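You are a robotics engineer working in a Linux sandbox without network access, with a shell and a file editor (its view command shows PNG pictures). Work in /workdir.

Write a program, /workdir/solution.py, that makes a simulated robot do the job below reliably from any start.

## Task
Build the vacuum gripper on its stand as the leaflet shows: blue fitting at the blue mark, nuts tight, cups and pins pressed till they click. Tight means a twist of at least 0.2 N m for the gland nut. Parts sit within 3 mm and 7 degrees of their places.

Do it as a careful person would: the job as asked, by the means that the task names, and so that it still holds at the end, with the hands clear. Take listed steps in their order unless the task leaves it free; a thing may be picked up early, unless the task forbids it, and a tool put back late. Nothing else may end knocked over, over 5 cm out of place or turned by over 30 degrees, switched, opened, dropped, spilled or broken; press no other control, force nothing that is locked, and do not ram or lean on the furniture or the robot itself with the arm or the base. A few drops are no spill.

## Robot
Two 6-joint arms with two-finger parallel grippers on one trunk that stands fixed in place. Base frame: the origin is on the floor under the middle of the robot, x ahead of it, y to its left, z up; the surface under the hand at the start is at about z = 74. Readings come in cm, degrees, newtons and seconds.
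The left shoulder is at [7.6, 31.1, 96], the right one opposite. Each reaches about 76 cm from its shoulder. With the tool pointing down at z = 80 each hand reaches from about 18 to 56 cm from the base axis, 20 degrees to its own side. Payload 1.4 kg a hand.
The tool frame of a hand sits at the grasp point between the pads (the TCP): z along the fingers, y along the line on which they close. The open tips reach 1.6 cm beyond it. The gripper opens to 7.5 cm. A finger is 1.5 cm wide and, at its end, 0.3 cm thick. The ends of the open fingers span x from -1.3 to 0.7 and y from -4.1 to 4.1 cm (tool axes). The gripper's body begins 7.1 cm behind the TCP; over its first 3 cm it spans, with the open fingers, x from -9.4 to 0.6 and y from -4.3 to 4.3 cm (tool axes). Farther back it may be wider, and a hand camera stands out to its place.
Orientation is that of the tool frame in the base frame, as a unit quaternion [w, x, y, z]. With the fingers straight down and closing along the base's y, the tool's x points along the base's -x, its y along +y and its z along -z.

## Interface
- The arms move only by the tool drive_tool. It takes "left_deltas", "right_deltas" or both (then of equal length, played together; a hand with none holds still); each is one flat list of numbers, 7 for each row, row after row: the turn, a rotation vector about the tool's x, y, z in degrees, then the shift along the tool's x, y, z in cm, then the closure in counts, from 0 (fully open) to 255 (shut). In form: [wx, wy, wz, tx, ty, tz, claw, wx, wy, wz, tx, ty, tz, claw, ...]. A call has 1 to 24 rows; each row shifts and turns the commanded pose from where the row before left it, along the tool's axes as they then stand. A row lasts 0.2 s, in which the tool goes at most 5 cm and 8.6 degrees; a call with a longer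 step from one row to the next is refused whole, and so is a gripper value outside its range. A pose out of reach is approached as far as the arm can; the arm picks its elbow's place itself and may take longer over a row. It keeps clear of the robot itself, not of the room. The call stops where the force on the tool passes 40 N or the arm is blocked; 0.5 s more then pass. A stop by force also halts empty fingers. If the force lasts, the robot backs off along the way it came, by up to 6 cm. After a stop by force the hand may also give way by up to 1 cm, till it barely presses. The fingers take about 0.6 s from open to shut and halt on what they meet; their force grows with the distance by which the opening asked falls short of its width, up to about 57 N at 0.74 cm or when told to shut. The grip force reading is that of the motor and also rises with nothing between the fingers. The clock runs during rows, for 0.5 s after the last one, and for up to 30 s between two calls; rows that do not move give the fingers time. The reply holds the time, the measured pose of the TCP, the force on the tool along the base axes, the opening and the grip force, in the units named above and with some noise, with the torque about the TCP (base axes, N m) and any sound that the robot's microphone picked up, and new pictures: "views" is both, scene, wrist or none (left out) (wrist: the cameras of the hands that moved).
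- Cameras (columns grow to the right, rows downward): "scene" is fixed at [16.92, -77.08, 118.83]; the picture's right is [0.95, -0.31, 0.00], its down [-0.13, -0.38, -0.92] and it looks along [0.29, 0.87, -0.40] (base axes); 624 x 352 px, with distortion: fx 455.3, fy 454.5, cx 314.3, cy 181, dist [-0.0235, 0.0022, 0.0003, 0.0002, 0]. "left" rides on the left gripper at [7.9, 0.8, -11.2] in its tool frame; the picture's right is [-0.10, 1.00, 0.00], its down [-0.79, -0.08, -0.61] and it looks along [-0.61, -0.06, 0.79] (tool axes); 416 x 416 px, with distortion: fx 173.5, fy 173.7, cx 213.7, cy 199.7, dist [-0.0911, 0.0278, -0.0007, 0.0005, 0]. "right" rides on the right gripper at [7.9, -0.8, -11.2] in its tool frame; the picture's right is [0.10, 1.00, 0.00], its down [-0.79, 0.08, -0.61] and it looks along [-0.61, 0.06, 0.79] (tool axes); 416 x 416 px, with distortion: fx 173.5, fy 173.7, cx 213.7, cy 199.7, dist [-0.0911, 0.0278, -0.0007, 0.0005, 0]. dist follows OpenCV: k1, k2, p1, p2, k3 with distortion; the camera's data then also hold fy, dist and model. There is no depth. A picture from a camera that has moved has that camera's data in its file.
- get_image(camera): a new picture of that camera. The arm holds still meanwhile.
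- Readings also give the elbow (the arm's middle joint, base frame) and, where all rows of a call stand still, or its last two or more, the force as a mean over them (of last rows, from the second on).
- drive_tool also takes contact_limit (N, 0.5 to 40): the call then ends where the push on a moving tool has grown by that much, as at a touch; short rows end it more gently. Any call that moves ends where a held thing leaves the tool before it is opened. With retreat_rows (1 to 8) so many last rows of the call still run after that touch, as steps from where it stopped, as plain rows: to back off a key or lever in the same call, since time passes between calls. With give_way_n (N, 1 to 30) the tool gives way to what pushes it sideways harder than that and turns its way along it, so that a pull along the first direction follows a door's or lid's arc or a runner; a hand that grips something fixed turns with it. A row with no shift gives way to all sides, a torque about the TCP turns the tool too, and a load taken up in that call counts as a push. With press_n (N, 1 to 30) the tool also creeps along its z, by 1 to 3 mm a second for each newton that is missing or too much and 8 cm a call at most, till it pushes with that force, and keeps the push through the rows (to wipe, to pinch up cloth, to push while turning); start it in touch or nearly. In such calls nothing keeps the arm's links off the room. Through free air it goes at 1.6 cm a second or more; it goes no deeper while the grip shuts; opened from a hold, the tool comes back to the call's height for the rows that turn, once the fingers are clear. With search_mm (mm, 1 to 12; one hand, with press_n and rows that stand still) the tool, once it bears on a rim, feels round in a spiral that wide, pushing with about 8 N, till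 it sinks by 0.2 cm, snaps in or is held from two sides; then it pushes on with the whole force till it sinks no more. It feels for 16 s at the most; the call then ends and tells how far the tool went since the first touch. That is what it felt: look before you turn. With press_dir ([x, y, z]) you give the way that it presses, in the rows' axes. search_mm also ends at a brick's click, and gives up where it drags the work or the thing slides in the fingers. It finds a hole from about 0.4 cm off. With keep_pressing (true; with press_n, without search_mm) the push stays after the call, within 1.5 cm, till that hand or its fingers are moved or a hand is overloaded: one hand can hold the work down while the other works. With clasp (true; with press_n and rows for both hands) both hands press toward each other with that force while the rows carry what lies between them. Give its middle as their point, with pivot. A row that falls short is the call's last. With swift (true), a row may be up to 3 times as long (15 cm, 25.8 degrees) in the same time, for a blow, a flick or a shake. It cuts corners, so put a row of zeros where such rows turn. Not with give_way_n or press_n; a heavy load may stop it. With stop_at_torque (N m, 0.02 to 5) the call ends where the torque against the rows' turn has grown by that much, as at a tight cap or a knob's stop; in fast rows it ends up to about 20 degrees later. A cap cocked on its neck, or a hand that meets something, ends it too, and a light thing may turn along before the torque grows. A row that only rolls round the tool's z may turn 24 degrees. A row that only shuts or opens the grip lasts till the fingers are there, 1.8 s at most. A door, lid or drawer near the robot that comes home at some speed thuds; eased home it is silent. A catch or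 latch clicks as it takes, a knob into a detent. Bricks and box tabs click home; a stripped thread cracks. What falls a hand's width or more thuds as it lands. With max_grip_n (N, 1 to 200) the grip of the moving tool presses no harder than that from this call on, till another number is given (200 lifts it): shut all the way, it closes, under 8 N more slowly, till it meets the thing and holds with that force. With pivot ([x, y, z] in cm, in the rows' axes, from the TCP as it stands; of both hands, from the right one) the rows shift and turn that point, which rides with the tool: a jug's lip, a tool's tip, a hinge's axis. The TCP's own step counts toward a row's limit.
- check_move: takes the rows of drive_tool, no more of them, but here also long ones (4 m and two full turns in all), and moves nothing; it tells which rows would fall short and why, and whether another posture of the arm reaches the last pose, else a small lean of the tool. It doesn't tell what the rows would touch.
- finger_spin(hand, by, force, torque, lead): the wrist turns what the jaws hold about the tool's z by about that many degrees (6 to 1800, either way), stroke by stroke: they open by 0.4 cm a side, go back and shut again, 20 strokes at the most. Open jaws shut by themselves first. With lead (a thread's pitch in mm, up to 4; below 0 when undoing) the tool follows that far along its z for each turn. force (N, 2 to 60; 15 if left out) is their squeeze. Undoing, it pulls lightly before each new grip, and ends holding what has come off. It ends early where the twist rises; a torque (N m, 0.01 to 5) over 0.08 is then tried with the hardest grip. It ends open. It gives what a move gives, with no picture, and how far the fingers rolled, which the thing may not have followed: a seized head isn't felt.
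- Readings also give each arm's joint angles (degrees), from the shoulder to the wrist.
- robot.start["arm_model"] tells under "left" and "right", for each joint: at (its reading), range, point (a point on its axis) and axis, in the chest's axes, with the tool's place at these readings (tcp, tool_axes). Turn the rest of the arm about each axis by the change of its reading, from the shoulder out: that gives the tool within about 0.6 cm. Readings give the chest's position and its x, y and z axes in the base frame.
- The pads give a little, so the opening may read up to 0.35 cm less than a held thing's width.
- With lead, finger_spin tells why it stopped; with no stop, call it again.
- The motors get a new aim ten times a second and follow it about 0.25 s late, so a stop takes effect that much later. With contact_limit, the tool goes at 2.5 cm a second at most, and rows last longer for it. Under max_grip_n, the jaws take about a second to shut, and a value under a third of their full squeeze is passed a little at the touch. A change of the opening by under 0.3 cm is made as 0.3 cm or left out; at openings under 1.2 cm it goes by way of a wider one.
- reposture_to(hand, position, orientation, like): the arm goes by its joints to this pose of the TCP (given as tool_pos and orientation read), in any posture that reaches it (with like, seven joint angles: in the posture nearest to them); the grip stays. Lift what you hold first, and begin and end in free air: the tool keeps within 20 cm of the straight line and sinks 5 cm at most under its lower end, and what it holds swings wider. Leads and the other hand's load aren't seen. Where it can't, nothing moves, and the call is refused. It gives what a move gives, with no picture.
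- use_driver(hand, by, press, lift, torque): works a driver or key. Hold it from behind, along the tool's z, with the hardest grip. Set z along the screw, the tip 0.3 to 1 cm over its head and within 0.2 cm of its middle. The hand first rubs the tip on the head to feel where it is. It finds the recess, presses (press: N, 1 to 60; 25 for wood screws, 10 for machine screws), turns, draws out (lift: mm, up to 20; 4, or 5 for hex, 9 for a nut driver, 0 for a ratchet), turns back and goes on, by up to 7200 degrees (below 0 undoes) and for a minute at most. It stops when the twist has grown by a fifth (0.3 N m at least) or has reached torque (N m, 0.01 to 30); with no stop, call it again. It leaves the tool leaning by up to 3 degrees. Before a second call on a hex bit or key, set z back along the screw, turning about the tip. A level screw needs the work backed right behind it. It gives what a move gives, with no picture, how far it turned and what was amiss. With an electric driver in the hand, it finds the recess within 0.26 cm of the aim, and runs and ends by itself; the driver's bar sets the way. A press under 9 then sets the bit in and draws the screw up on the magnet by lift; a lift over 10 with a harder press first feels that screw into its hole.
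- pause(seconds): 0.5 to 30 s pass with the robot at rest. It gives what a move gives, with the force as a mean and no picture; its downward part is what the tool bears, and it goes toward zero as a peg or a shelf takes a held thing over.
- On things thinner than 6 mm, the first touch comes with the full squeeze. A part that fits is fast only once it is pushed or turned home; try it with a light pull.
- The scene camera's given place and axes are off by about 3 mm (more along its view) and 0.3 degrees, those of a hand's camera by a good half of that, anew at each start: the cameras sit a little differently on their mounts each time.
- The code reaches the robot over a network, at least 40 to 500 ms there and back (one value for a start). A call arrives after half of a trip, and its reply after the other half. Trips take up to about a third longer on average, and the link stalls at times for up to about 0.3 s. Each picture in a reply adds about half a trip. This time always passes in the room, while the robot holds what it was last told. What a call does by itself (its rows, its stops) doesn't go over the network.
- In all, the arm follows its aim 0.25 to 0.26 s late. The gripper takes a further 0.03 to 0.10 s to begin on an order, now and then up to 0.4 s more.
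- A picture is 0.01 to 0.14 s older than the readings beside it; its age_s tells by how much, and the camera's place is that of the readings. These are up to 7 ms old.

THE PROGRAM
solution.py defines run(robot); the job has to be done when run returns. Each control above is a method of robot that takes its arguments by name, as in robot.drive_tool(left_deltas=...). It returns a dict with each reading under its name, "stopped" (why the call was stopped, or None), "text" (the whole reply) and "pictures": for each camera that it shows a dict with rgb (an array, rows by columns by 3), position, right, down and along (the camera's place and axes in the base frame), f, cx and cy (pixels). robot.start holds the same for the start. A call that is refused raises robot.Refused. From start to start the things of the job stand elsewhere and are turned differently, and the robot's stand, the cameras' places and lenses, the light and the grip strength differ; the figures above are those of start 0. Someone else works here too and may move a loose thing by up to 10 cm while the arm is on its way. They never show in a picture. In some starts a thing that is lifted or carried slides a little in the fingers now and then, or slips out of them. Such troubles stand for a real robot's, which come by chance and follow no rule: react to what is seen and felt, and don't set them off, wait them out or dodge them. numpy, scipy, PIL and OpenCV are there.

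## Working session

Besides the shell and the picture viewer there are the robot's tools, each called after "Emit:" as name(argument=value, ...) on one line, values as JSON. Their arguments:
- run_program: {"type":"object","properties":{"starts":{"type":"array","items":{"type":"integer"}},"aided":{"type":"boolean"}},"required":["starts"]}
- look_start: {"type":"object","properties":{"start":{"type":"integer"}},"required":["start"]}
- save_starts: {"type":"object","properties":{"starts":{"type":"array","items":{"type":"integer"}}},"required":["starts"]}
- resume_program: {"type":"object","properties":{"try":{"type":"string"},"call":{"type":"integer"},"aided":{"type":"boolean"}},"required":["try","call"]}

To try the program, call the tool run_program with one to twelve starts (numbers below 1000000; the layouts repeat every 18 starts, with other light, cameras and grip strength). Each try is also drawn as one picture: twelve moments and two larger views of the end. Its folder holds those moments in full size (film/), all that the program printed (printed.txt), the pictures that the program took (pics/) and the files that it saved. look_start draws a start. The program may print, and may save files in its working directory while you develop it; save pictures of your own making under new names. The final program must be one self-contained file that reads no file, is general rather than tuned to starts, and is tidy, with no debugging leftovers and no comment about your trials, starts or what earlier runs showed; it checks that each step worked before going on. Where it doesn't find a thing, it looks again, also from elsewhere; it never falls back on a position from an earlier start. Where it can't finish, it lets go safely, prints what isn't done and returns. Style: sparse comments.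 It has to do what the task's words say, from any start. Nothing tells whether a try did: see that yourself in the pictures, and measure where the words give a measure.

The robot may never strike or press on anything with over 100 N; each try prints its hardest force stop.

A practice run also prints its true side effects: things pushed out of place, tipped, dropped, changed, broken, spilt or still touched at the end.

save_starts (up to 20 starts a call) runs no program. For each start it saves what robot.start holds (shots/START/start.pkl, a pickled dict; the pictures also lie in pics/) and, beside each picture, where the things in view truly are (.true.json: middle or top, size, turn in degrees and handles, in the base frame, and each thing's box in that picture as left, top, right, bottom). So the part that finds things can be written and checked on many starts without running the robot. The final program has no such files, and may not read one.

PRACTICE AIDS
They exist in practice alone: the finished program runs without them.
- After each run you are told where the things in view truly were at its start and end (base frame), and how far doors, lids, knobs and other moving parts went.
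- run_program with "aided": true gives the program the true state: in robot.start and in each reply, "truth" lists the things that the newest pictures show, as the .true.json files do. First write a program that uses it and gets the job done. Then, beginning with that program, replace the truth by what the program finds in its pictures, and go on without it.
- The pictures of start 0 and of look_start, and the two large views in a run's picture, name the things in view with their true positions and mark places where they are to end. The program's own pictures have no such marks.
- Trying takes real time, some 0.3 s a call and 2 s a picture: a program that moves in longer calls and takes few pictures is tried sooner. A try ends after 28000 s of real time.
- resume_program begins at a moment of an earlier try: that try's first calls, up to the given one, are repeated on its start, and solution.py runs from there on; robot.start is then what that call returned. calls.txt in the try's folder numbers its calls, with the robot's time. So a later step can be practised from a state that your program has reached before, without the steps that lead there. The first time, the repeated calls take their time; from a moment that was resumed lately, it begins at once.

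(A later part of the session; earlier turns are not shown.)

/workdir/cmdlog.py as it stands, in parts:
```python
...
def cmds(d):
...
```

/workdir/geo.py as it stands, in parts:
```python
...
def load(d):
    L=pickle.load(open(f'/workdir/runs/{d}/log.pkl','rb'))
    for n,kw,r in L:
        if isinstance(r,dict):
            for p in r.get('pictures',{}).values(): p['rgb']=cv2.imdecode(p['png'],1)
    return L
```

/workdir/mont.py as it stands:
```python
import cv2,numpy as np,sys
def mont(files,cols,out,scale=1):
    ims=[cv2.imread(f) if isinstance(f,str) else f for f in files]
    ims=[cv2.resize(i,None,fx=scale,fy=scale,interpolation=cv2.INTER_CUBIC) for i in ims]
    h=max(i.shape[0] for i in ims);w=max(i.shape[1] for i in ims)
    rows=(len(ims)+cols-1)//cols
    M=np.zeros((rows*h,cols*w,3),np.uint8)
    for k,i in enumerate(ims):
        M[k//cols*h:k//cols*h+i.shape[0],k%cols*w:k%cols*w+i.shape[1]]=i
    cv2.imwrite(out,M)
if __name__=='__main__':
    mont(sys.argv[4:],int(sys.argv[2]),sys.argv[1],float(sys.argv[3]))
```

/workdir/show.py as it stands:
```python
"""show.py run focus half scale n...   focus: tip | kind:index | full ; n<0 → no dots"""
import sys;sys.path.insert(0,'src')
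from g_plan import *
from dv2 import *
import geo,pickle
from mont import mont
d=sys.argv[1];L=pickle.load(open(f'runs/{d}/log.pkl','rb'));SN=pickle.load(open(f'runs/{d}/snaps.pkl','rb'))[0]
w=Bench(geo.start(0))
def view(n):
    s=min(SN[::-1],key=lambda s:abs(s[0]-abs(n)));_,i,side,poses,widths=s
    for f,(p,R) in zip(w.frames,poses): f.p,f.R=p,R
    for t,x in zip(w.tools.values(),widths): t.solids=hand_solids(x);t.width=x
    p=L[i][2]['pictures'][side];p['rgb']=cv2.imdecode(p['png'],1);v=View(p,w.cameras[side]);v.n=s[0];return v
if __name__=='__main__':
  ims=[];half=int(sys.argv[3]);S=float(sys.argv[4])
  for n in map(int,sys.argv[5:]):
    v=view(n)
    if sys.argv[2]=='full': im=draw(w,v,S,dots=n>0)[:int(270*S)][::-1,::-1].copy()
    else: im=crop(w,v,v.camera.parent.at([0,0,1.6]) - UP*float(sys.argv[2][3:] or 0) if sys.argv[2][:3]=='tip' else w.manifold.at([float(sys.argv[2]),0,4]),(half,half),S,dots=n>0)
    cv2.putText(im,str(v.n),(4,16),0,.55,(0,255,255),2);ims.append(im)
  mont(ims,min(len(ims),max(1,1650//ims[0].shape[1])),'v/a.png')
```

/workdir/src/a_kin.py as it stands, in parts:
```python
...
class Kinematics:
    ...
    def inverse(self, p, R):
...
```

```bash
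cd /workdir && cat exp_id.py; cat cmdlog.py; head -c 1500 runs/008_start5/calls.txt; cat dv2.py geo.py
```

```text
def run(robot):
    robot = Rec(robot)
    A = {h: Arm(robot, h) for h in ('left', 'right')}
    A['left'].go([40, 25, 86], aim(0, 15)); A['right'].go([50, -25, 86], aim(0, 20), hold=2)
    Q = {h: a.k.inverse(a.p, a.R) for h, a in A.items()}
    def step(dq, n=1, hold=0):
        kw = {}
        for h, a in A.items():
            path = [a.k.forward(Q[h] + np.array(dq) * i / n) for i in range(n + 1)]; Q[h] = Q[h] + dq
            kw[h + '_deltas'] = [float(x) for u, v in zip(path, path[1:]) for x in (*rotvec(u[1].T @ v[1]), *(u[1].T @ (v[0] - u[0])), 0)] + [0.] * 7 * hold
        robot.drive_tool(**kw); robot.note(Q=dict(Q))
    Z = np.zeros(6)
    step(Z); step(Z, hold=10)
    for j, d in ((1, .3), (2, .3), (3, .8), (4, .8)):
        for s in (1, 1, 1, 1, -1, -1, -1, -1): step(np.eye(6)[j] * d * s)
        step(Z, hold=10)
    robot.save()
import sys;sys.path.insert(0,'src')
from a_kin import *
import pickle
np.set_printoptions(precision=2,suppress=True,linewidth=200,sign=' ',floatmode='fixed')
def cmds(d):
    L=pickle.load(open(f'runs/{d}/log.pkl','rb'));K={s:Kinematics(L[0][2],s) for s in('left','right')};C={s:read_pose(L[0][2],s) for s in K};ok={s:True for s in K}
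    for i,(n,kw,r) in enumerate(L):
        for s in K:
            if s+'_deltas' in kw:
                rows=np.reshape(kw[s+'_deltas'],(-1,7));path=[C[s]]
                for row in rows: path.append(compose(path[-1],(row[3:6],rot(row[:3]))))
                C[s]=path[-1];m=read_pose(r,s)
                if r['stopped']: C[s]=m;ok[s]=False
                yield i,s,K[s],path,m,r,ok[s]
if __name__=='__main__':
    prev=None
    for i,s,k,path,m,r,ok in cmds(sys.argv[1]):
        if int(sys.argv[2])<=i<=int(sys.argv[3]):
            q=k.inverse(*m);qc=k.inverse(*path[-1]);J=k.jacobian(q);tau=J.T@np.r_[np.array(r[s+'_ft_force'])/100,r[s+'_wrist_torque']]
            print(i,s[0],'dcmd',path[-1][0]-path[0][0],'err',m[0]-path[-1][0],'dq',(q-prev)[:5] if prev is not None else '','qerr',(q-qc)[:5],'tau',tau[:4]);prev=q
1 2.5 s drive_tool
2 5.6 s drive_tool
3 6.5 s drive_tool
4 9.4 s drive_tool
5 10.5 s drive_tool
6 11.6 s drive_tool
7 12.5 s drive_tool
8 13.5 s drive_tool
9 14.4 s drive_tool
10 15.3 s drive_tool
11 16.2 s drive_tool
12 17.1 s drive_tool
13 20.1 s drive_tool
14 21.2 s drive_tool
15 22.1 s drive_tool
16 23.1 s drive_tool
17 24.0 s drive_tool
18 24.9 s drive_tool
19 25.9 s drive_tool
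20 26.9 s drive_tool
21 27.8 s drive_tool
22 30.8 s drive_tool
23 32.0 s drive_tool
24 33.0 s drive_tool
25 33.9 s drive_tool
26 34.8 s drive_tool
27 35.8 s drive_tool
28 36.7 s drive_tool
29 37.6 s drive_tool
30 38.7 s drive_tool
31 41.6 s drive_tool
32 42.5 s drive_tool
33 43.4 s drive_tool
34 44.4 s drive_tool
35 45.3 s drive_tool
36 46.2 s drive_tool
37 47.1 s drive_tool
38 48.0 s drive_tool
39 49.0 s drive_tool
40 51.9 s drive_tool
import sys;sys.path.insert(0,'src')
from d_est import *
def draw(w,view,S=2.5,wanted=None,dots=True):
    B=w.bodies();e=outlines(view,B,wanted or B)
    im=cv2.resize(np.clip(view.rgb,0,255).astype(np.uint8)[...,::-1].copy(),None,fx=S,fy=S,interpolation=cv2.INTER_CUBIC)
    if len(e['uv']) and dots:
      e=measure(view,e,2)
      for i,uv in enumerate(e['uv']):
        ok=e['trust'][i]>0 and np.linalg.norm(e['found'][i]-uv)<1
        if e['weight'][i]>.1: cv2.circle(im,tuple(int(round(v*16)) for v in (uv+.5)*S-.5),16,(0,255,0) if ok else (255,0,255),-1,cv2.LINE_AA,4)
    return im
def crop(w,view,X,half=(60,40),S=4,**kw):
    im=draw(w,view,S,**kw);u,v=(view.project(X)[0]+.5)*S-.5
    return cv2.getRectSubPix(im,(int(2*half[0]*S),int(2*half[1]*S)),(float(round(u)),float(round(v))))[::-1,::-1].copy()
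import numpy as np,cv2,pickle,json
def K(p): return np.array([[p['f'],0,p['cx']],[0,p.get('fy',p['f']),p['cy']],[0,0,1.]])
def Rc(p): return np.array([p['right'],p['down'],p['along']]).T
def ray(p,uv):
    n=cv2.undistortPointsIter(np.array(uv,float).reshape(-1,1,2),K(p),np.array(p['dist'],float),None,None,(3,50,1e-9)).reshape(-1,2)
    d=np.c_[n,np.ones(len(n))]@Rc(p).T
    return d/np.linalg.norm(d,axis=1)[:,None]
def onz(p,uv,z):
    d=ray(p,uv);o=np.array(p['position']);return o+d*((z-o[2])/d[:,2])[:,None]
def proj(p,X):
    Xc=(np.array(X,float).reshape(-1,3)-p['position'])@Rc(p)
    return cv2.projectPoints(Xc,np.zeros(3),np.zeros(3),K(p),np.array(p['dist'],float))[0].reshape(-1,2)
def start(s): return pickle.load(open(f'/workdir/shots/{s}/start.pkl','rb'))
def load(d):
    L=pickle.load(open(f'/workdir/runs/{d}/log.pkl','rb'))
    for n,kw,r in L:
        if isinstance(r,dict):
            for p in r.get('pictures',{}).values(): p['rgb']=cv2.imdecode(p['png'],1)
    return L
```

```bash
cd /workdir && export OMP_NUM_THREADS=1 && python show.py 007_start5 tip 60 3.3 -50 50 -92 92 -35 35 -57 57
```

```text
(no output)
```

View /workdir/v/a.png

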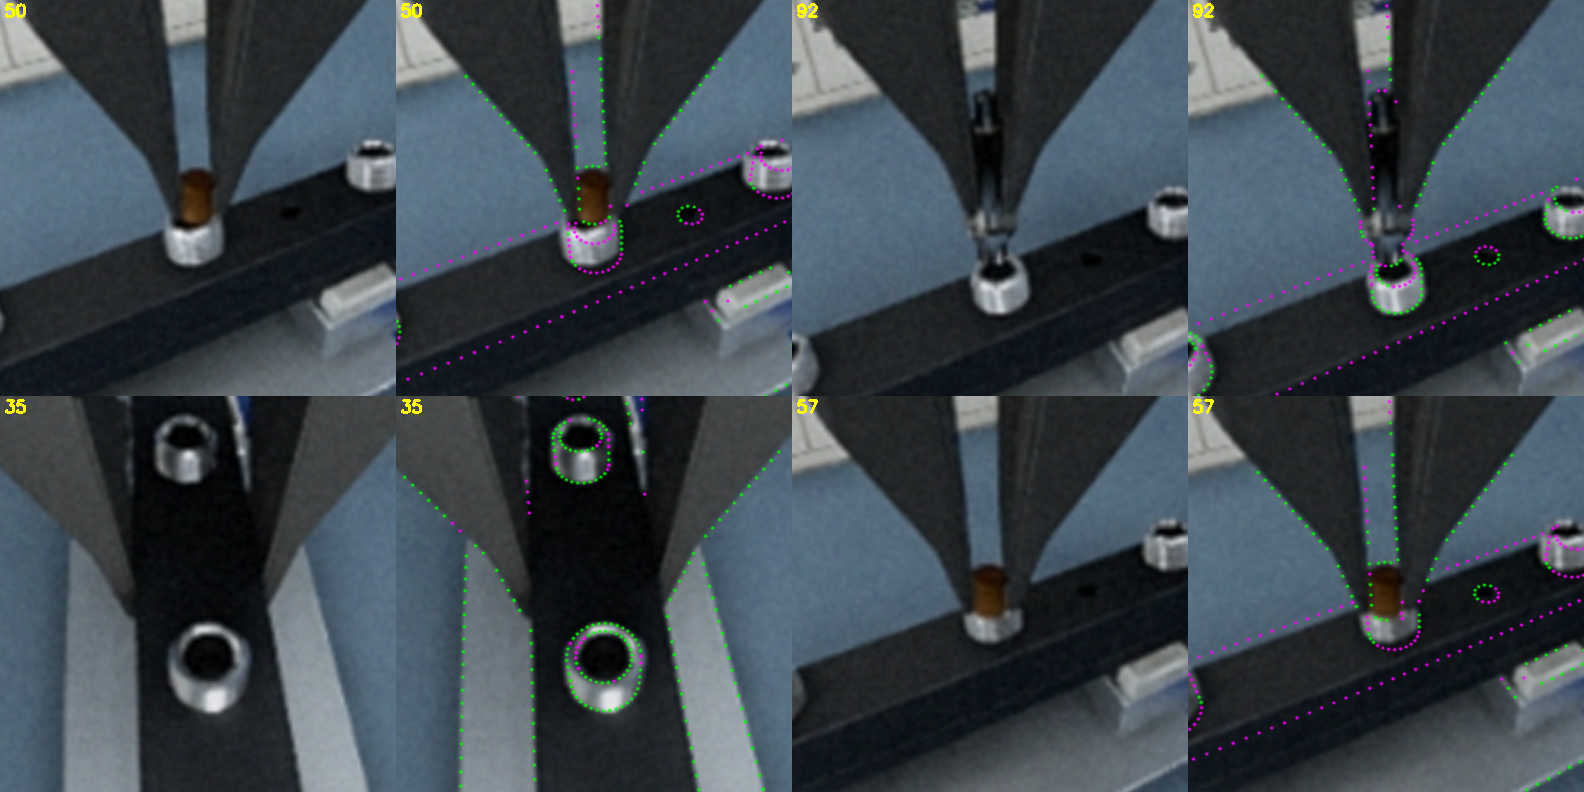

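```bash
cd /workdir && export OMP_NUM_THREADS=1 && python cmdlog.py 007_start5 47 79 | cut -c1-220
```

```text
47 l dcmd [ 0.09  0.03  4.41] err [ 0.05  0.24  0.00] dq  qerr [-0.21 -1.21  1.58 -2.17  0.41] tau [-0.19  0.92  0.92  0.12]
48 l dcmd [  6.51 -41.60   0.98] err [ 0.30  0.05  0.19] dq [ 61.49  34.29 -52.68  19.23   5.99] qerr [-0.03 -0.88  1.16 -1.50  0.65] tau [ 0.22  1.04  2.47  1.90]
49 l dcmd [ 0.14  0.30 -2.76] err [-0.03  0.23  0.09] dq [-0.01  2.30  2.48 -2.89  0.93] qerr [-0.05 -0.68  1.00 -0.52  0.36] tau [ 0.02 -0.75 -0.32  0.15]
50 l dcmd [ 0.54 -0.14 -1.67] err [ 0.15  0.12  0.12] dq [-0.35  3.66 -2.70 -0.13 -0.03] qerr [ 0.06 -0.71  1.02 -0.99  0.87] tau [ 0.14  1.13  2.61  2.02]
51 l dcmd [-0.20  0.10 -0.06] err [ 0.24  0.17  0.06] dq [-0.09 -0.18  0.60 -0.23 -0.14] qerr [-0.09 -0.39  0.57 -0.67  0.72] tau [ 0.39  1.12  2.28  1.70]
52 l dcmd [-0.07 -0.08  0.16] err [ 0.30  0.15  0.01] dq [ 0.12 -0.03 -0.19  0.14  0.09] qerr [-0.10 -0.31  0.54 -0.82  0.78] tau [ 0.10  1.04  2.00  1.44]
53 l dcmd [-0.10  0.02  0.08] err [ 0.34  0.07 -0.06] dq [ 0.10 -0.03  0.03  0.00  0.01] qerr [-0.05 -0.06  0.27 -0.79  0.78] tau [ 0.01 -0.21 -0.83 -0.75]
54 l dcmd [-0.05  0.05  0.09] err [ 0.32  0.04 -0.13] dq [ 0.01 -0.07  0.10  0.07 -0.06] qerr [-0.03  0.10  0.14 -0.73  0.73] tau [ 0.12 -0.64 -2.46 -2.20]
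55 l dcmd [-0.00  0.03  0.10] err [ 0.31  0.01 -0.23] dq [ 0.01 -0.03  0.02  0.00  0.00] qerr [ 0.01  0.20  0.18 -0.87  0.74] tau [-0.02 -0.48 -2.15 -1.95]
56 l dcmd [ 0.01  0.03  0.09] err [ 0.26  0.11 -0.27] dq [-0.06 -0.27  0.36 -0.04  0.08] qerr [-0.02  0.04  0.57 -1.04  0.82] tau [-0.32  0.55 -0.69 -1.04]
57 l dcmd [-0.01 -0.01 -0.80] err [ 0.13  0.24  0.30] dq [-0.00  0.23  0.11  0.17 -0.04] qerr [-0.04 -0.29 -0.22  0.58  0.78] tau [-0.15  0.98  2.43  1.92]
58 l dcmd [ 0.00  0.00  0.00] err [-0.15  0.08 -0.16] dq [ 0.08 -0.22  0.78 -0.49  0.11] qerr [ 0.08 -0.22  0.78 -0.49  0.11] tau [-0.54 -1.26 -2.23 -1.52]
59 l dcmd [ 0.02  0.09  4.99] err [ 0.15 -0.28 -0.47] dq [-0.01 -2.42 -6.56  8.15 -0.04] qerr [ 0.17  0.05  1.03 -1.88  0.09] tau [-0.10  1.44  0.58 -0.28]
60 l dcmd [ 0.00  0.00  0.00] err [ 0.07 -0.12 -0.41] dq [-0.12 -0.06 -0.05  0.47 -0.10] qerr [ 0.05 -0.01  0.98 -1.41 -0.01] tau [-0.05  1.43  1.13  0.34]
61 l dcmd [-8.83 37.25 -0.79] err [-0.54 -0.17 -0.27] dq [-54.60 -47.63  67.89 -26.96  -4.67] qerr [ 0.12 -0.28  0.81  0.24  0.48] tau [-0.02 -0.37 -1.39 -0.87]
62 l dcmd [ 0.70  0.15 -4.34] err [-0.46 -0.20 -0.15] dq [ -0.21   6.53   5.39 -13.57  -1.05] qerr [ 0.19 -0.56  0.98 -0.13  0.36] tau [ 0.06 -0.31 -1.09 -0.63]
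63 l dcmd [-0.16  0.01 -4.19] err [-0.27 -0.14 -0.12] dq [ -0.16   8.38   3.58 -11.96  -0.06] qerr [ 0.08 -0.41  1.06 -0.92  0.15] tau [ 0.09 -0.52 -0.26  0.07]
64 l dcmd [-0.23 -0.04 -0.03] err [-0.31 -0.11 -0.26] dq [-0.10  0.00  0.63 -0.52  0.00] qerr [ 0.01 -0.07  1.11 -1.21  0.16] tau [ 0.04 -0.32 -1.05 -0.56]
65 l dcmd [ 0.04 -0.03  0.15] err [-0.26 -0.13 -0.31] dq [ 0.08 -0.15 -0.14  0.19 -0.14] qerr [ 0.01  0.05  1.15 -1.46 -0.01] tau [-0.09  0.40 -0.55 -0.52]
66 l dcmd [ 0.00  0.00  0.00] err [-0.10 -0.01 -0.22] dq [-0.12 -0.02 -0.23 -0.01  0.06] qerr [-0.11  0.03  0.92 -1.47  0.05] tau [ 0.10  0.16  0.58  0.30]
68 l dcmd [ 0.05 -0.02  3.99] err [-0.02 -0.14 -0.21] dq [ 0.45 -8.11 -3.36 11.10  0.19] qerr [ 0.27 -0.40  1.29 -1.81  0.21] tau [-0.10  1.23  1.05  0.09]
69 l dcmd [ 0.07 -0.01  3.96] err [ 0.10 -0.04 -0.35] dq [-0.12 -5.56 -4.94 10.26 -0.05] qerr [ 0.09 -0.35  1.52 -2.37  0.13] tau [-0.01  0.83  0.82  0.10]
70 l dcmd [  7.92 -43.83   0.62] err [ 0.15 -0.35  0.03] dq [ 61.18  50.52 -74.54  26.32   8.09] qerr [ 0.05 -0.28  0.62 -1.43 -0.30] tau [ 0.34  1.55  3.14  2.54]
71 l dcmd [ 0.43  0.43 -2.32] err [-0.14 -0.01  0.08] dq [-0.29  1.76  1.75 -1.64  1.29] qerr [-0.01  0.02 -0.25  0.48 -0.44] tau [ 0.41  1.05  2.90  2.57]
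72 l dcmd [ 0.65 -0.31 -1.76] err [ 0.31 -0.12  0.13] dq [-1.05  6.32 -8.00  3.56 -1.47] qerr [-0.00 -0.52  0.79 -1.30  0.55] tau [-0.30  1.20  3.21  2.98]
73 l dcmd [-0.55  0.06 -0.08] err [ 0.40 -0.03 -0.11] dq [ 0.23 -0.75  2.09 -0.98 -0.10] qerr [-0.16  0.06  0.20 -0.98  0.36] tau [ 0.18 -0.91 -1.71 -1.40]
74 l dcmd [-0.09 -0.23  0.37] err [ 0.30 -0.01 -0.11] dq [ 0.30  0.03 -0.90  0.98 -0.02] qerr [-0.11 -0.06  0.44 -1.00  0.29] tau [-0.05  1.69  1.74  0.97]
76 l dcmd [-0.07 -0.09 -0.03] err [ 0.39  0.01  0.03] dq [ 0.03 -0.06 -0.11  0.03  0.00] qerr [-0.21 -0.20  0.38 -0.98  0.26] tau [-0.07  0.84  1.09  0.73]
77 l dcmd [-0.09 -0.02 -0.13] err [ 0.17  0.06 -0.08] dq [ 0.22 -0.08  0.65 -0.14  0.02] qerr [-0.08 -0.18  0.56 -0.76  0.26] tau [-0.10 -0.83 -2.01 -1.80]
78 l dcmd [ 0.24 -0.06  0.11] err [ 0.27 -0.15  0.17] dq [-0.07  0.24 -1.19  0.21 -0.04] qerr [-0.00 -0.58  0.80 -1.32  0.25] tau [-0.20  1.37  2.74  2.31]
79 l dcmd [-0.02 -0.00 -0.80] err [ 0.31 -0.11  0.99] dq [-0.02  0.03 -0.10  0.15  0.10] qerr [-0.04 -0.89 -0.50  0.37  0.35] tau [ 0.14  1.02  2.35  2.08]
```

```bash
cd /workdir && export OMP_NUM_THREADS=1 && cat > t3.py <<'E'
from cmdlog import *
prev={}
for side in ('left','right'):
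  for i,s,k,path,m,r,ok in cmds('008_start5'):
    if s!=side: continue
    q=k.inverse(*m);qc=k.inverse(*path[-1]);q0=k.inverse(*path[0])
    if s in prev and i<33: print(i,s[0],'dqc',(qc-q0)[1:4],'dq',(q-prev[s])[:5],'qerr',(q-qc)[:5],'err',m[0]-path[-1][0],np.array(r[s+'_ft_force']).round(0).astype(int))
    prev[s]=q
E
python t3.py
```

```text
3 l dqc [ 0.00  0.00  0.00] dq [-0.19  0.10  0.08 -1.13 -0.08] qerr [-0.22 -0.05 -0.22  0.64 -0.26] err [-0.12  0.04  0.10] [-1  1  2]
4 l dqc [ 0.00  0.00  0.00] dq [ 0.00 -0.00  0.05 -0.05  0.00] qerr [-0.21 -0.05 -0.17  0.59 -0.26] err [-0.13  0.04  0.08] [-1 -1  2]
5 l dqc [ 0.30  0.00  0.00] dq [ 0.17  0.06  0.11 -0.04  0.12] qerr [-0.04 -0.28 -0.06  0.55 -0.14] err [-0.15 -0.03  0.17] [-3  1  2]
6 l dqc [ 0.30  0.00  0.00] dq [ 0.04  0.13  0.37 -0.39 -0.02] qerr [-0.01 -0.45  0.31  0.16 -0.16] err [-0.18 -0.05  0.12] [ 1  0  2]
7 l dqc [ 0.30  0.00  0.00] dq [ 0.05  0.49 -0.12 -0.13  0.09] qerr [ 0.04 -0.26  0.19  0.04 -0.07] err [-0.09 -0.06  0.07] [-3  1  2]
8 l dqc [ 0.30  0.00  0.00] dq [ 0.05  0.09  0.07 -0.03 -0.01] qerr [ 0.09 -0.47  0.26  0.00 -0.08] err [-0.09 -0.10  0.16] [-1  1  2]
9 l dqc [-0.30 -0.00 -0.00] dq [ 0.02  0.05 -0.15  0.10  0.01] qerr [ 0.12 -0.12  0.11  0.10 -0.07] err [-0.10 -0.11  0.02] [-5  0  0]
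10 l dqc [-0.30 -0.00 -0.00] dq [-0.05 -0.06 -0.24 -0.07 -0.09] qerr [ 0.06  0.12 -0.14  0.04 -0.16] err [ 0.04 -0.12 -0.01] [-5  1  0]
11 l dqc [-0.30 -0.00 -0.00] dq [ 0.06 -0.00 -0.15  0.17  0.14] qerr [ 0.12  0.42 -0.29  0.21 -0.02] err [ 0.00 -0.12 -0.12] [ 4  1 -3]
12 l dqc [-0.30 -0.00 -0.00] dq [-0.24 -0.49  0.15 -0.03 -0.11] qerr [-0.12  0.23 -0.13  0.18 -0.13] err [-0.03  0.01 -0.08] [ 6 -2 -1]
13 l dqc [ 0.00  0.00  0.00] dq [ 0.00 -0.04  0.05 -0.01  0.00] qerr [-0.11  0.19 -0.08  0.17 -0.12] err [-0.05  0.01 -0.08] [ 5 -2 -1]
14 l dqc [-0.00  0.30  0.00] dq [ 0.20  0.00  0.28 -0.04  0.12] qerr [ 0.09  0.20 -0.10  0.13 -0.01] err [-0.04 -0.09 -0.07] [ 1  0 -1]
15 l dqc [-0.00  0.30  0.00] dq [ 0.01 -0.22  0.81 -0.11  0.05] qerr [ 0.10 -0.02  0.41  0.02  0.04] err [-0.26 -0.04 -0.16] [ 6 -2 -1]
16 l dqc [-0.00  0.30  0.00] dq [-0.18  0.13 -0.15 -0.00 -0.15] qerr [-0.08  0.11 -0.04  0.01 -0.12] err [ 0.00 -0.01 -0.05] [-2  0 -1]
17 l dqc [-0.00  0.30  0.00] dq [-0.02 -0.19  0.76 -0.10  0.04] qerr [-0.09 -0.08  0.42 -0.09 -0.07] err [-0.20  0.04 -0.13] [ 4 -1  0]
18 l dqc [ 0.00 -0.30 -0.00] dq [ 0.24  0.13 -0.37  0.13  0.06] qerr [ 0.14  0.05  0.36  0.04 -0.02] err [-0.26 -0.08 -0.18] [-2  0 -1]
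19 l dqc [ 0.00 -0.30 -0.00] dq [-0.14 -0.02 -0.85  0.04 -0.13] qerr [ 0.00  0.03 -0.20  0.08 -0.14] err [ 0.08 -0.08  0.07] [ 0  1  0]
20 l dqc [ 0.00 -0.30 -0.00] dq [ 0.05  0.07 -0.28  0.00  0.16] qerr [ 0.05  0.10 -0.18  0.08  0.02] err [ 0.05 -0.07  0.02] [-4  1 -1]
21 l dqc [ 0.00 -0.30 -0.00] dq [-0.22 -0.12  0.04 -0.16 -0.12] qerr [-0.16 -0.03  0.16 -0.08 -0.10] err [-0.05  0.05 -0.05] [-2  1 -1]
22 l dqc [ 0.00  0.00  0.00] dq [-0.01  0.04 -0.10  0.06 -0.00] qerr [-0.17  0.01  0.06 -0.01 -0.11] err [-0.02  0.05 -0.03] [-2 -1 -1]
23 l dqc [-0.00 -0.00  0.80] dq [ 0.01 -0.10  0.24  0.10  0.08] qerr [-0.15 -0.09  0.30 -0.71 -0.02] err [ 0.15  0.04 -0.06] [ 2 -2 -2]
24 l dqc [-0.00 -0.00  0.80] dq [-0.03  0.07 -0.07  0.92 -0.03] qerr [-0.18 -0.01  0.23 -0.59 -0.05] err [ 0.12  0.05 -0.07] [-3  0 -2]
25 l dqc [-0.00 -0.00  0.80] dq [-0.03 -0.05 -0.10  0.82 -0.10] qerr [-0.21 -0.06  0.13 -0.57 -0.15] err [ 0.18  0.03 -0.01] [-2  0 -2]
26 l dqc [-0.00 -0.00  0.80] dq [-0.01  0.01 -0.02  0.71  0.01] qerr [-0.22 -0.05  0.11 -0.65 -0.14] err [ 0.23  0.03 -0.01] [ 0  0 -1]
27 l dqc [ 0.00  0.00 -0.80] dq [ 0.01  0.03 -0.27  0.47 -0.03] qerr [-0.21 -0.03 -0.16  0.62 -0.17] err [-0.15  0.07  0.07] [ 3 -2  0]
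28 l dqc [ 0.00  0.00 -0.80] dq [ 0.15 -0.02  0.07 -0.61  0.10] qerr [-0.06 -0.05 -0.08  0.80 -0.07] err [-0.28  0.03  0.05] [-2  0  1]
29 l dqc [ 0.00  0.00 -0.80] dq [ 0.22  0.02 -0.06 -0.64  0.14] qerr [ 0.16 -0.03 -0.15  0.97  0.07] err [-0.32 -0.06  0.05] [-3  1  0]
30 l dqc [ 0.00  0.00 -0.80] dq [-0.08  0.00  0.06 -1.13 -0.08] qerr [ 0.08 -0.03 -0.08  0.64 -0.01] err [-0.22 -0.05  0.03] [ 3 -1  0]
31 l dqc [ 0.00  0.00  0.00] dq [ 0.03 -0.04  0.09 -0.16  0.01] qerr [ 0.10 -0.07  0.00  0.48 -0.00] err [-0.20 -0.06  0.02] [ 3  0  0]
32 l dqc [-0.00 -0.00  0.00] dq [-0.22  0.04  0.11 -0.33  0.34] qerr [-0.11 -0.02  0.11  0.14 -0.46] err [-0.13 -0.07 -0.04] [ 2  0  1]
3 r dqc [ 0.00  0.00  0.00] dq [ 0.00 -0.05  0.11 -0.18  0.01] qerr [-0.03  0.05  0.01  0.56 -0.38] err [-0.26  0.08 -0.08] [-5  0  1]
4 r dqc [ 0.00  0.00  0.00] dq [-0.00  0.02 -0.03  0.01 -0.00] qerr [-0.03  0.07 -0.02  0.58 -0.38] err [-0.25  0.08 -0.08] [-5  0  0]
5 r dqc [ 0.30  0.00 -0.00] dq [ 0.06  0.00  0.23 -0.34  0.03] qerr [ 0.03 -0.23  0.21  0.23 -0.35] err [-0.19  0.13  0.05] [ 0  0  2]
6 r dqc [ 0.30  0.00 -0.00] dq [-0.03  0.49 -0.32  0.07  0.08] qerr [-0.00 -0.04 -0.11  0.30 -0.27] err [-0.06  0.09  0.06] [-7 -1  0]
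7 r dqc [ 0.30  0.00 -0.00] dq [ 0.04 -0.06  0.69 -0.29 -0.03] qerr [ 0.04 -0.39  0.58  0.01 -0.30] err [-0.27  0.11  0.01] [ 0 -1  2]
8 r dqc [ 0.30  0.00 -0.00] dq [-0.01  0.41 -0.30 -0.11 -0.00] qerr [ 0.03 -0.29  0.28 -0.11 -0.30] err [-0.07  0.13  0.08] [-7  0  1]
9 r dqc [-0.30 -0.00  0.00] dq [ 0.03 -0.00 -0.32  0.10  0.03] qerr [ 0.06  0.01 -0.05 -0.00 -0.27] err [ 0.01  0.15  0.01] [-6 -1 -1]
10 r dqc [-0.30 -0.00  0.00] dq [ 0.08  0.04 -0.23 -0.02  0.15] qerr [ 0.13  0.36 -0.28 -0.03 -0.12] err [ 0.09  0.17 -0.13] [-4 -2 -1]
11 r dqc [-0.30 -0.00  0.00] dq [-0.14 -0.11 -0.04  0.02 -0.13] qerr [-0.01  0.54 -0.31 -0.01 -0.25] err [ 0.07  0.10 -0.25] [ 3  0 -4]
12 r dqc [-0.30 -0.00  0.00] dq [-0.05 -0.51  0.31 -0.04  0.03] qerr [-0.06  0.33  0.00 -0.05 -0.22] err [-0.04  0.04 -0.24] [ 8  2 -1]
13 r dqc [ 0.00  0.00  0.00] dq [ 0.05 -0.04  0.04 -0.00 -0.00] qerr [-0.01  0.29  0.04 -0.05 -0.22] err [-0.06  0.07 -0.23] [ 8 -1 -1]
14 r dqc [-0.00  0.30  0.00] dq [-0.00 -0.30  0.83 -0.17 -0.04] qerr [-0.01 -0.01  0.57 -0.22 -0.26] err [-0.23  0.06 -0.25] [ 4  1 -1]
15 r dqc [-0.00  0.30  0.00] dq [-0.01  0.01  0.02 -0.02 -0.02] qerr [-0.02 -0.00  0.29 -0.25 -0.29] err [-0.06  0.07 -0.12] [-2 -1 -2]
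16 r dqc [-0.00  0.30  0.00] dq [-0.03  0.04  0.27  0.15  0.07] qerr [-0.05  0.04  0.26 -0.10 -0.21] err [-0.11  0.03 -0.14] [ 6  1  0]
17 r dqc [-0.00  0.30  0.00] dq [ 0.01 -0.05  0.22 -0.05 -0.01] qerr [-0.04 -0.01  0.18 -0.14 -0.23] err [-0.04  0.05 -0.07] [ 1 -1  0]
18 r dqc [ 0.00 -0.30 -0.00] dq [-0.03  0.09 -0.42  0.09  0.02] qerr [-0.07  0.08  0.06 -0.06 -0.21] err [-0.02  0.02 -0.08] [ 4  0  0]
19 r dqc [ 0.00 -0.30 -0.00] dq [ 0.06 -0.05 -0.38 -0.03 -0.06] qerr [-0.01  0.04 -0.02 -0.09 -0.27] err [ 0.04  0.09 -0.01] [-6  0 -1]
20 r dqc [ 0.00 -0.30 -0.00] dq [-0.04  0.08 -0.47  0.04  0.05] qerr [-0.05  0.11 -0.20 -0.05 -0.22] err [ 0.11  0.06  0.02] [-4 -1 -1]
21 r dqc [ 0.00 -0.30 -0.00] dq [ 0.08  0.07 -0.50  0.08  0.05] qerr [ 0.03  0.18 -0.40  0.03 -0.17] err [ 0.17  0.11  0.06] [-2 -1 -1]
22 r dqc [ 0.00  0.00  0.00] dq [-0.12 -0.17  0.30 -0.12 -0.13] qerr [-0.08  0.01 -0.10 -0.09 -0.31] err [ 0.09  0.05  0.05] [ 4  1  0]
23 r dqc [-0.00 -0.00  0.80] dq [ 0.13  0.12 -0.02  0.49  0.20] qerr [ 0.04  0.12 -0.12 -0.40 -0.11] err [ 0.20  0.11 -0.01] [-5 -1 -1]
24 r dqc [-0.00 -0.00  0.80] dq [-0.05 -0.02  0.04  0.56 -0.10] qerr [-0.01  0.10 -0.09 -0.63 -0.21] err [ 0.29  0.10  0.00] [-4 -1  0]
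25 r dqc [-0.00 -0.00  0.80] dq [-0.08 -0.05  0.36  0.38 -0.08] qerr [-0.09  0.05  0.28 -1.05 -0.29] err [ 0.28  0.07 -0.11] [ 5  0  0]
26 r dqc [-0.00 -0.00  0.80] dq [ 0.01  0.00  0.05  0.76  0.02] qerr [-0.08  0.06  0.33 -1.09 -0.27] err [ 0.26  0.07 -0.14] [ 0  1 -2]
27 r dqc [ 0.00  0.00 -0.80] dq [-0.02 -0.04 -0.22  0.51 -0.05] qerr [-0.10  0.01  0.11  0.22 -0.32] err [-0.15  0.01 -0.07] [ 3  1  1]
28 r dqc [ 0.00  0.00 -0.80] dq [ 0.07  0.12 -0.28  0.06  0.13] qerr [-0.03  0.14 -0.17  1.07 -0.19] err [-0.38 -0.01 -0.08] [-5  0  0]
29 r dqc [ 0.00  0.00 -0.80] dq [ 0.05 -0.12  0.29 -1.36 -0.06] qerr [ 0.02  0.02  0.12  0.51 -0.25] err [-0.30  0.07 -0.11] [ 4  1  1]
30 r dqc [ 0.00  0.00 -0.80] dq [ 0.08  0.07 -0.31 -0.34  0.07] qerr [ 0.10  0.09 -0.19  0.97 -0.18] err [-0.33  0.10 -0.04] [-5 -1  0]
31 r dqc [ 0.00  0.00  0.00] dq [-0.00 -0.01  0.02 -0.24  0.02] qerr [ 0.09  0.08 -0.17  0.73 -0.15] err [-0.24  0.10 -0.03] [ 0  0  1]
32 r dqc [ 0.00  0.00 -0.00] dq [-0.05 -0.07  0.49 -0.50  0.33] qerr [ 0.04  0.01  0.32  0.24 -0.62] err [-0.31  0.18 -0.18] [ 5  1  0]
```

```bash
cd /workdir && export OMP_NUM_THREADS=1 && grep -n '>>' runs/007_start5/o.txt | cut -c1-100 | tail -22; python - <<'E'
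import pickle
L=pickle.load(open('runs/007_start5/log.pkl','rb'))
for i in (50,):
    for t in L[i][2]['truth']: print(t)
print(L[57][2]['text'])
print({k:v for k,v in L[58][2].items() if k not in('pictures','truth','text')})
E
python show.py 007_start5 tip-1 32 6.4 -84 -85 -88 -91 -92 -100 -101 -104
```

```text
12:>> scout left 43 12 -10 15 @6 26s
16:>> scout right 33 28 -10 15 @8 29s
22:>> scout right 33 8 -25 15 @12 37s
26:>> scout right 43 12 -10 15 @14 42s
30:>> mount @16 45s
59:>> fit filter 3.08 @37 99s
60:>> pick left filter 10 15 @37 100s
91:>> fit filter 9.23 @59 153s
92:>> pick left filter 10 20 @59 154s
123:>> fit stem 3.08 @81 204s
124:>> pick left stem 0 15 @81 205s
155:>> fit stem 9.23 @102 249s
156:>> pick left stem 0 20 @102 249s
186:>> fit nut 3.08 @122 298s
187:>> pick right nut 10 15 @122 299s
372:>> fit nut 9.23 @271 657s
373:>> pick right nut 0 0 @271 659s
554:>> fit cup 3.08 @416 1139s
555:>> pick right cup 10 15 @416 1140s
600:>> fit cup 9.23 @445 1239s
601:>> pick right cup 0 15 @445 1240s
643:>> fit pin 6.155 @471 1354s
{'name': 'gripper manifold', 'centre': [41.1, 2.5, 78.7], 'size': [22.4, 4.7, 3.0], 'yaw': -90.0, 'tilt': 16, 'foot_top_z': [76.6, 80.8]}
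{'name': 'bronze filter', 'centre': [42.1, -0.7, 80.9], 'size': [0.9, 0.9, 1.2], 'yaw': -139.0, 'tilt': 2, 'foot_top_z': [80.3, 81.6]}
{'name': 'cup stem', 'centre': [42.7, 37.4, 77.3], 'size': [1.4, 1.4, 5.3], 'yaw': -109.0, 'tilt': 0, 'foot_top_z': [74.7, 80.0]}
{'name': 'cup stem', 'centre': [41.4, 33.6, 77.3], 'size': [1.4, 1.4, 5.3], 'yaw': -109.0, 'tilt': 0, 'foot_top_z': [74.7, 80.0]}
{'name': 'cup stem', 'centre': [40.1, 29.8, 77.3], 'size': [1.4, 1.4, 5.3], 'yaw': -109.0, 'tilt': 0, 'foot_top_z': [74.7, 80.0]}
{'name': 'cup stem', 'centre': [38.8, 26.0, 77.3], 'size': [1.4, 1.4, 5.3], 'yaw': -109.0, 'tilt': 0, 'foot_top_z': [74.7, 80.0]}
{'name': 'gland nut', 'centre': [36.7, -18.3, 75.5], 'size': [2.6, 2.6, 1.4], 'yaw': -76.0, 'tilt': 0, 'foot_top_z': [74.8, 76.2]}
{'name': 'suction cup', 'centre': [42.4, -16.9, 75.8], 'size': [1.6, 1.6, 2.0], 'yaw': -76.0, 'tilt': 0, 'foot_top_z': [74.8, 76.8]}
{'name': 'gland nut', 'centre': [37.9, -22.9, 75.5], 'size': [2.6, 2.6, 1.4], 'yaw': -76.0, 'tilt': 0, 'foot_top_z': [74.8, 76.2]}
{'name': 'suction cup', 'centre': [43.5, -21.6, 75.8], 'size': [1.6, 1.6, 2.0], 'yaw': -76.0, 'tilt': 0, 'foot_top_z': [74.8, 76.8]}
{'name': 'gland nut', 'centre': [39.0, -27.6, 75.5], 'size': [2.6, 2.6, 1.4], 'yaw': -76.0, 'tilt': 0, 'foot_top_z': [74.8, 76.2]}
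{'name': 'suction cup', 'centre': [44.6, -26.2, 75.8], 'size': [1.6, 1.6, 2.0], 'yaw': -76.0, 'tilt': 0, 'foot_top_z': [74.8, 76.8]}
{'name': 'gland nut', 'centre': [40.1, -32.3, 75.5], 'size': [2.6, 2.6, 1.4], 'yaw': -76.0, 'tilt': 0, 'foot_top_z': [74.8, 76.2]}
{'name': 'suction cup', 'centre': [45.8, -30.9, 75.8], 'size': [1.6, 1.6, 2.0], 'yaw': -76.0, 'tilt': 0, 'foot_top_z': [74.8, 76.8]}
{'name': 'centring pin', 'centre': [37.1, 35.0, 77.1], 'size': [1.2, 1.2, 5.0], 'yaw': -109.0, 'tilt': 0, 'foot_top_z': [74.6, 79.6]}
{'name': 'centring pin', 'centre': [35.9, 31.2, 77.1], 'size': [1.2, 1.2, 5.0], 'yaw': -109.0, 'tilt': 0, 'foot_top_z': [74.6, 79.6]}
clock: 110.1
left_tool_pos: [41.26, -0.76, 82.47]
left_orientation: [0.111, 0.149, 0.982, -0.026]
left_ft_force: [-5.7, 5.4, 0.2]
left_wrist_torque: [0.01, 0.0, 0.0]
left_gripper_width: 0.8
left_grasp_force: 58.9
left_joint angles: [40.5, 47.1, 0.0, 73.0, 47.4, 94.2, 22.8]
left_elbow: [22.21, 16.21, 114.01]
right_tool_pos: [25.65, -41.95, 97.93]
right_orientation: [0.067, 0.043, 0.997, -0.004]
right_ft_force: [-0.4, -0.4, -0.6]
right_wrist_torque: [0.02, -0.02, 0.0]
right_gripper_width: 7.49
right_grasp_force: 0.2
right_joint angles: [-29.1, -7.0, 0.0, 110.4, 69.5, 86.9, -24.0]
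right_elbow: [4.88, -29.4, 122.19]
left joints allow a turn about the tool's z of: [140.0, -90.0]
chest position: [-0.0, 0.01, 96.01]
chest axes: [[1.0, 0.0, 0.0], [0.0, 1.0, 0.0], [0.0, 0.0, 1.0]]
stopped in row 6 (left hand): the force on the tool changed by as much as was asked; the commanded pose now lies on the row's line, as far along as the tool got
{'stopped': None, 'clock': 111.7, 'left_tool_pos': [41.11, -0.68, 82.31], 'left_orientation': [0.111, 0.149, 0.982, -0.025], 'left_ft_force': [5.7, -3.3, 1.0], 'left_mean force': [2.59, -2.28, -0.16], 'left_wrist_torque': [0.01, 0.09, -0.05], 'left_gripper_width': 1.98, 'left_grasp_force': 0.1, 'left_joint angles': [40.6, 47.0, 0.0, 73.6, 47.1, 94.3, 22.8], 'left_elbow': [22.2, 16.1, 114.01], 'right_tool_pos': [25.65, -41.95, 97.93], 'right_orientation': [0.067, 0.043, 0.997, -0.004], 'right_ft_force': [0.4, -0.1, 0.4], 'right_mean force': [-0.11, 0.13, -0.09], 'right_wrist_torque': [0.02, -0.01, -0.03], 'right_gripper_width': 7.49, 'right_grasp_force': 0.1, 'right_joint angles': [-29.1, -7.0, 0.0, 110.4, 69.5, 86.9, -24.0], 'right_elbow': [4.88, -29.4, 122.19], "left joints allow a turn about the tool's z of": [140.0, -90.0], 'chest position': [-0.0, 0.01, 96.01], 'chest axes': [[1.0, 0.0, 0.0], [0.0, 1.0, 0.0], [0.0, 0.0, 1.0]]}
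```

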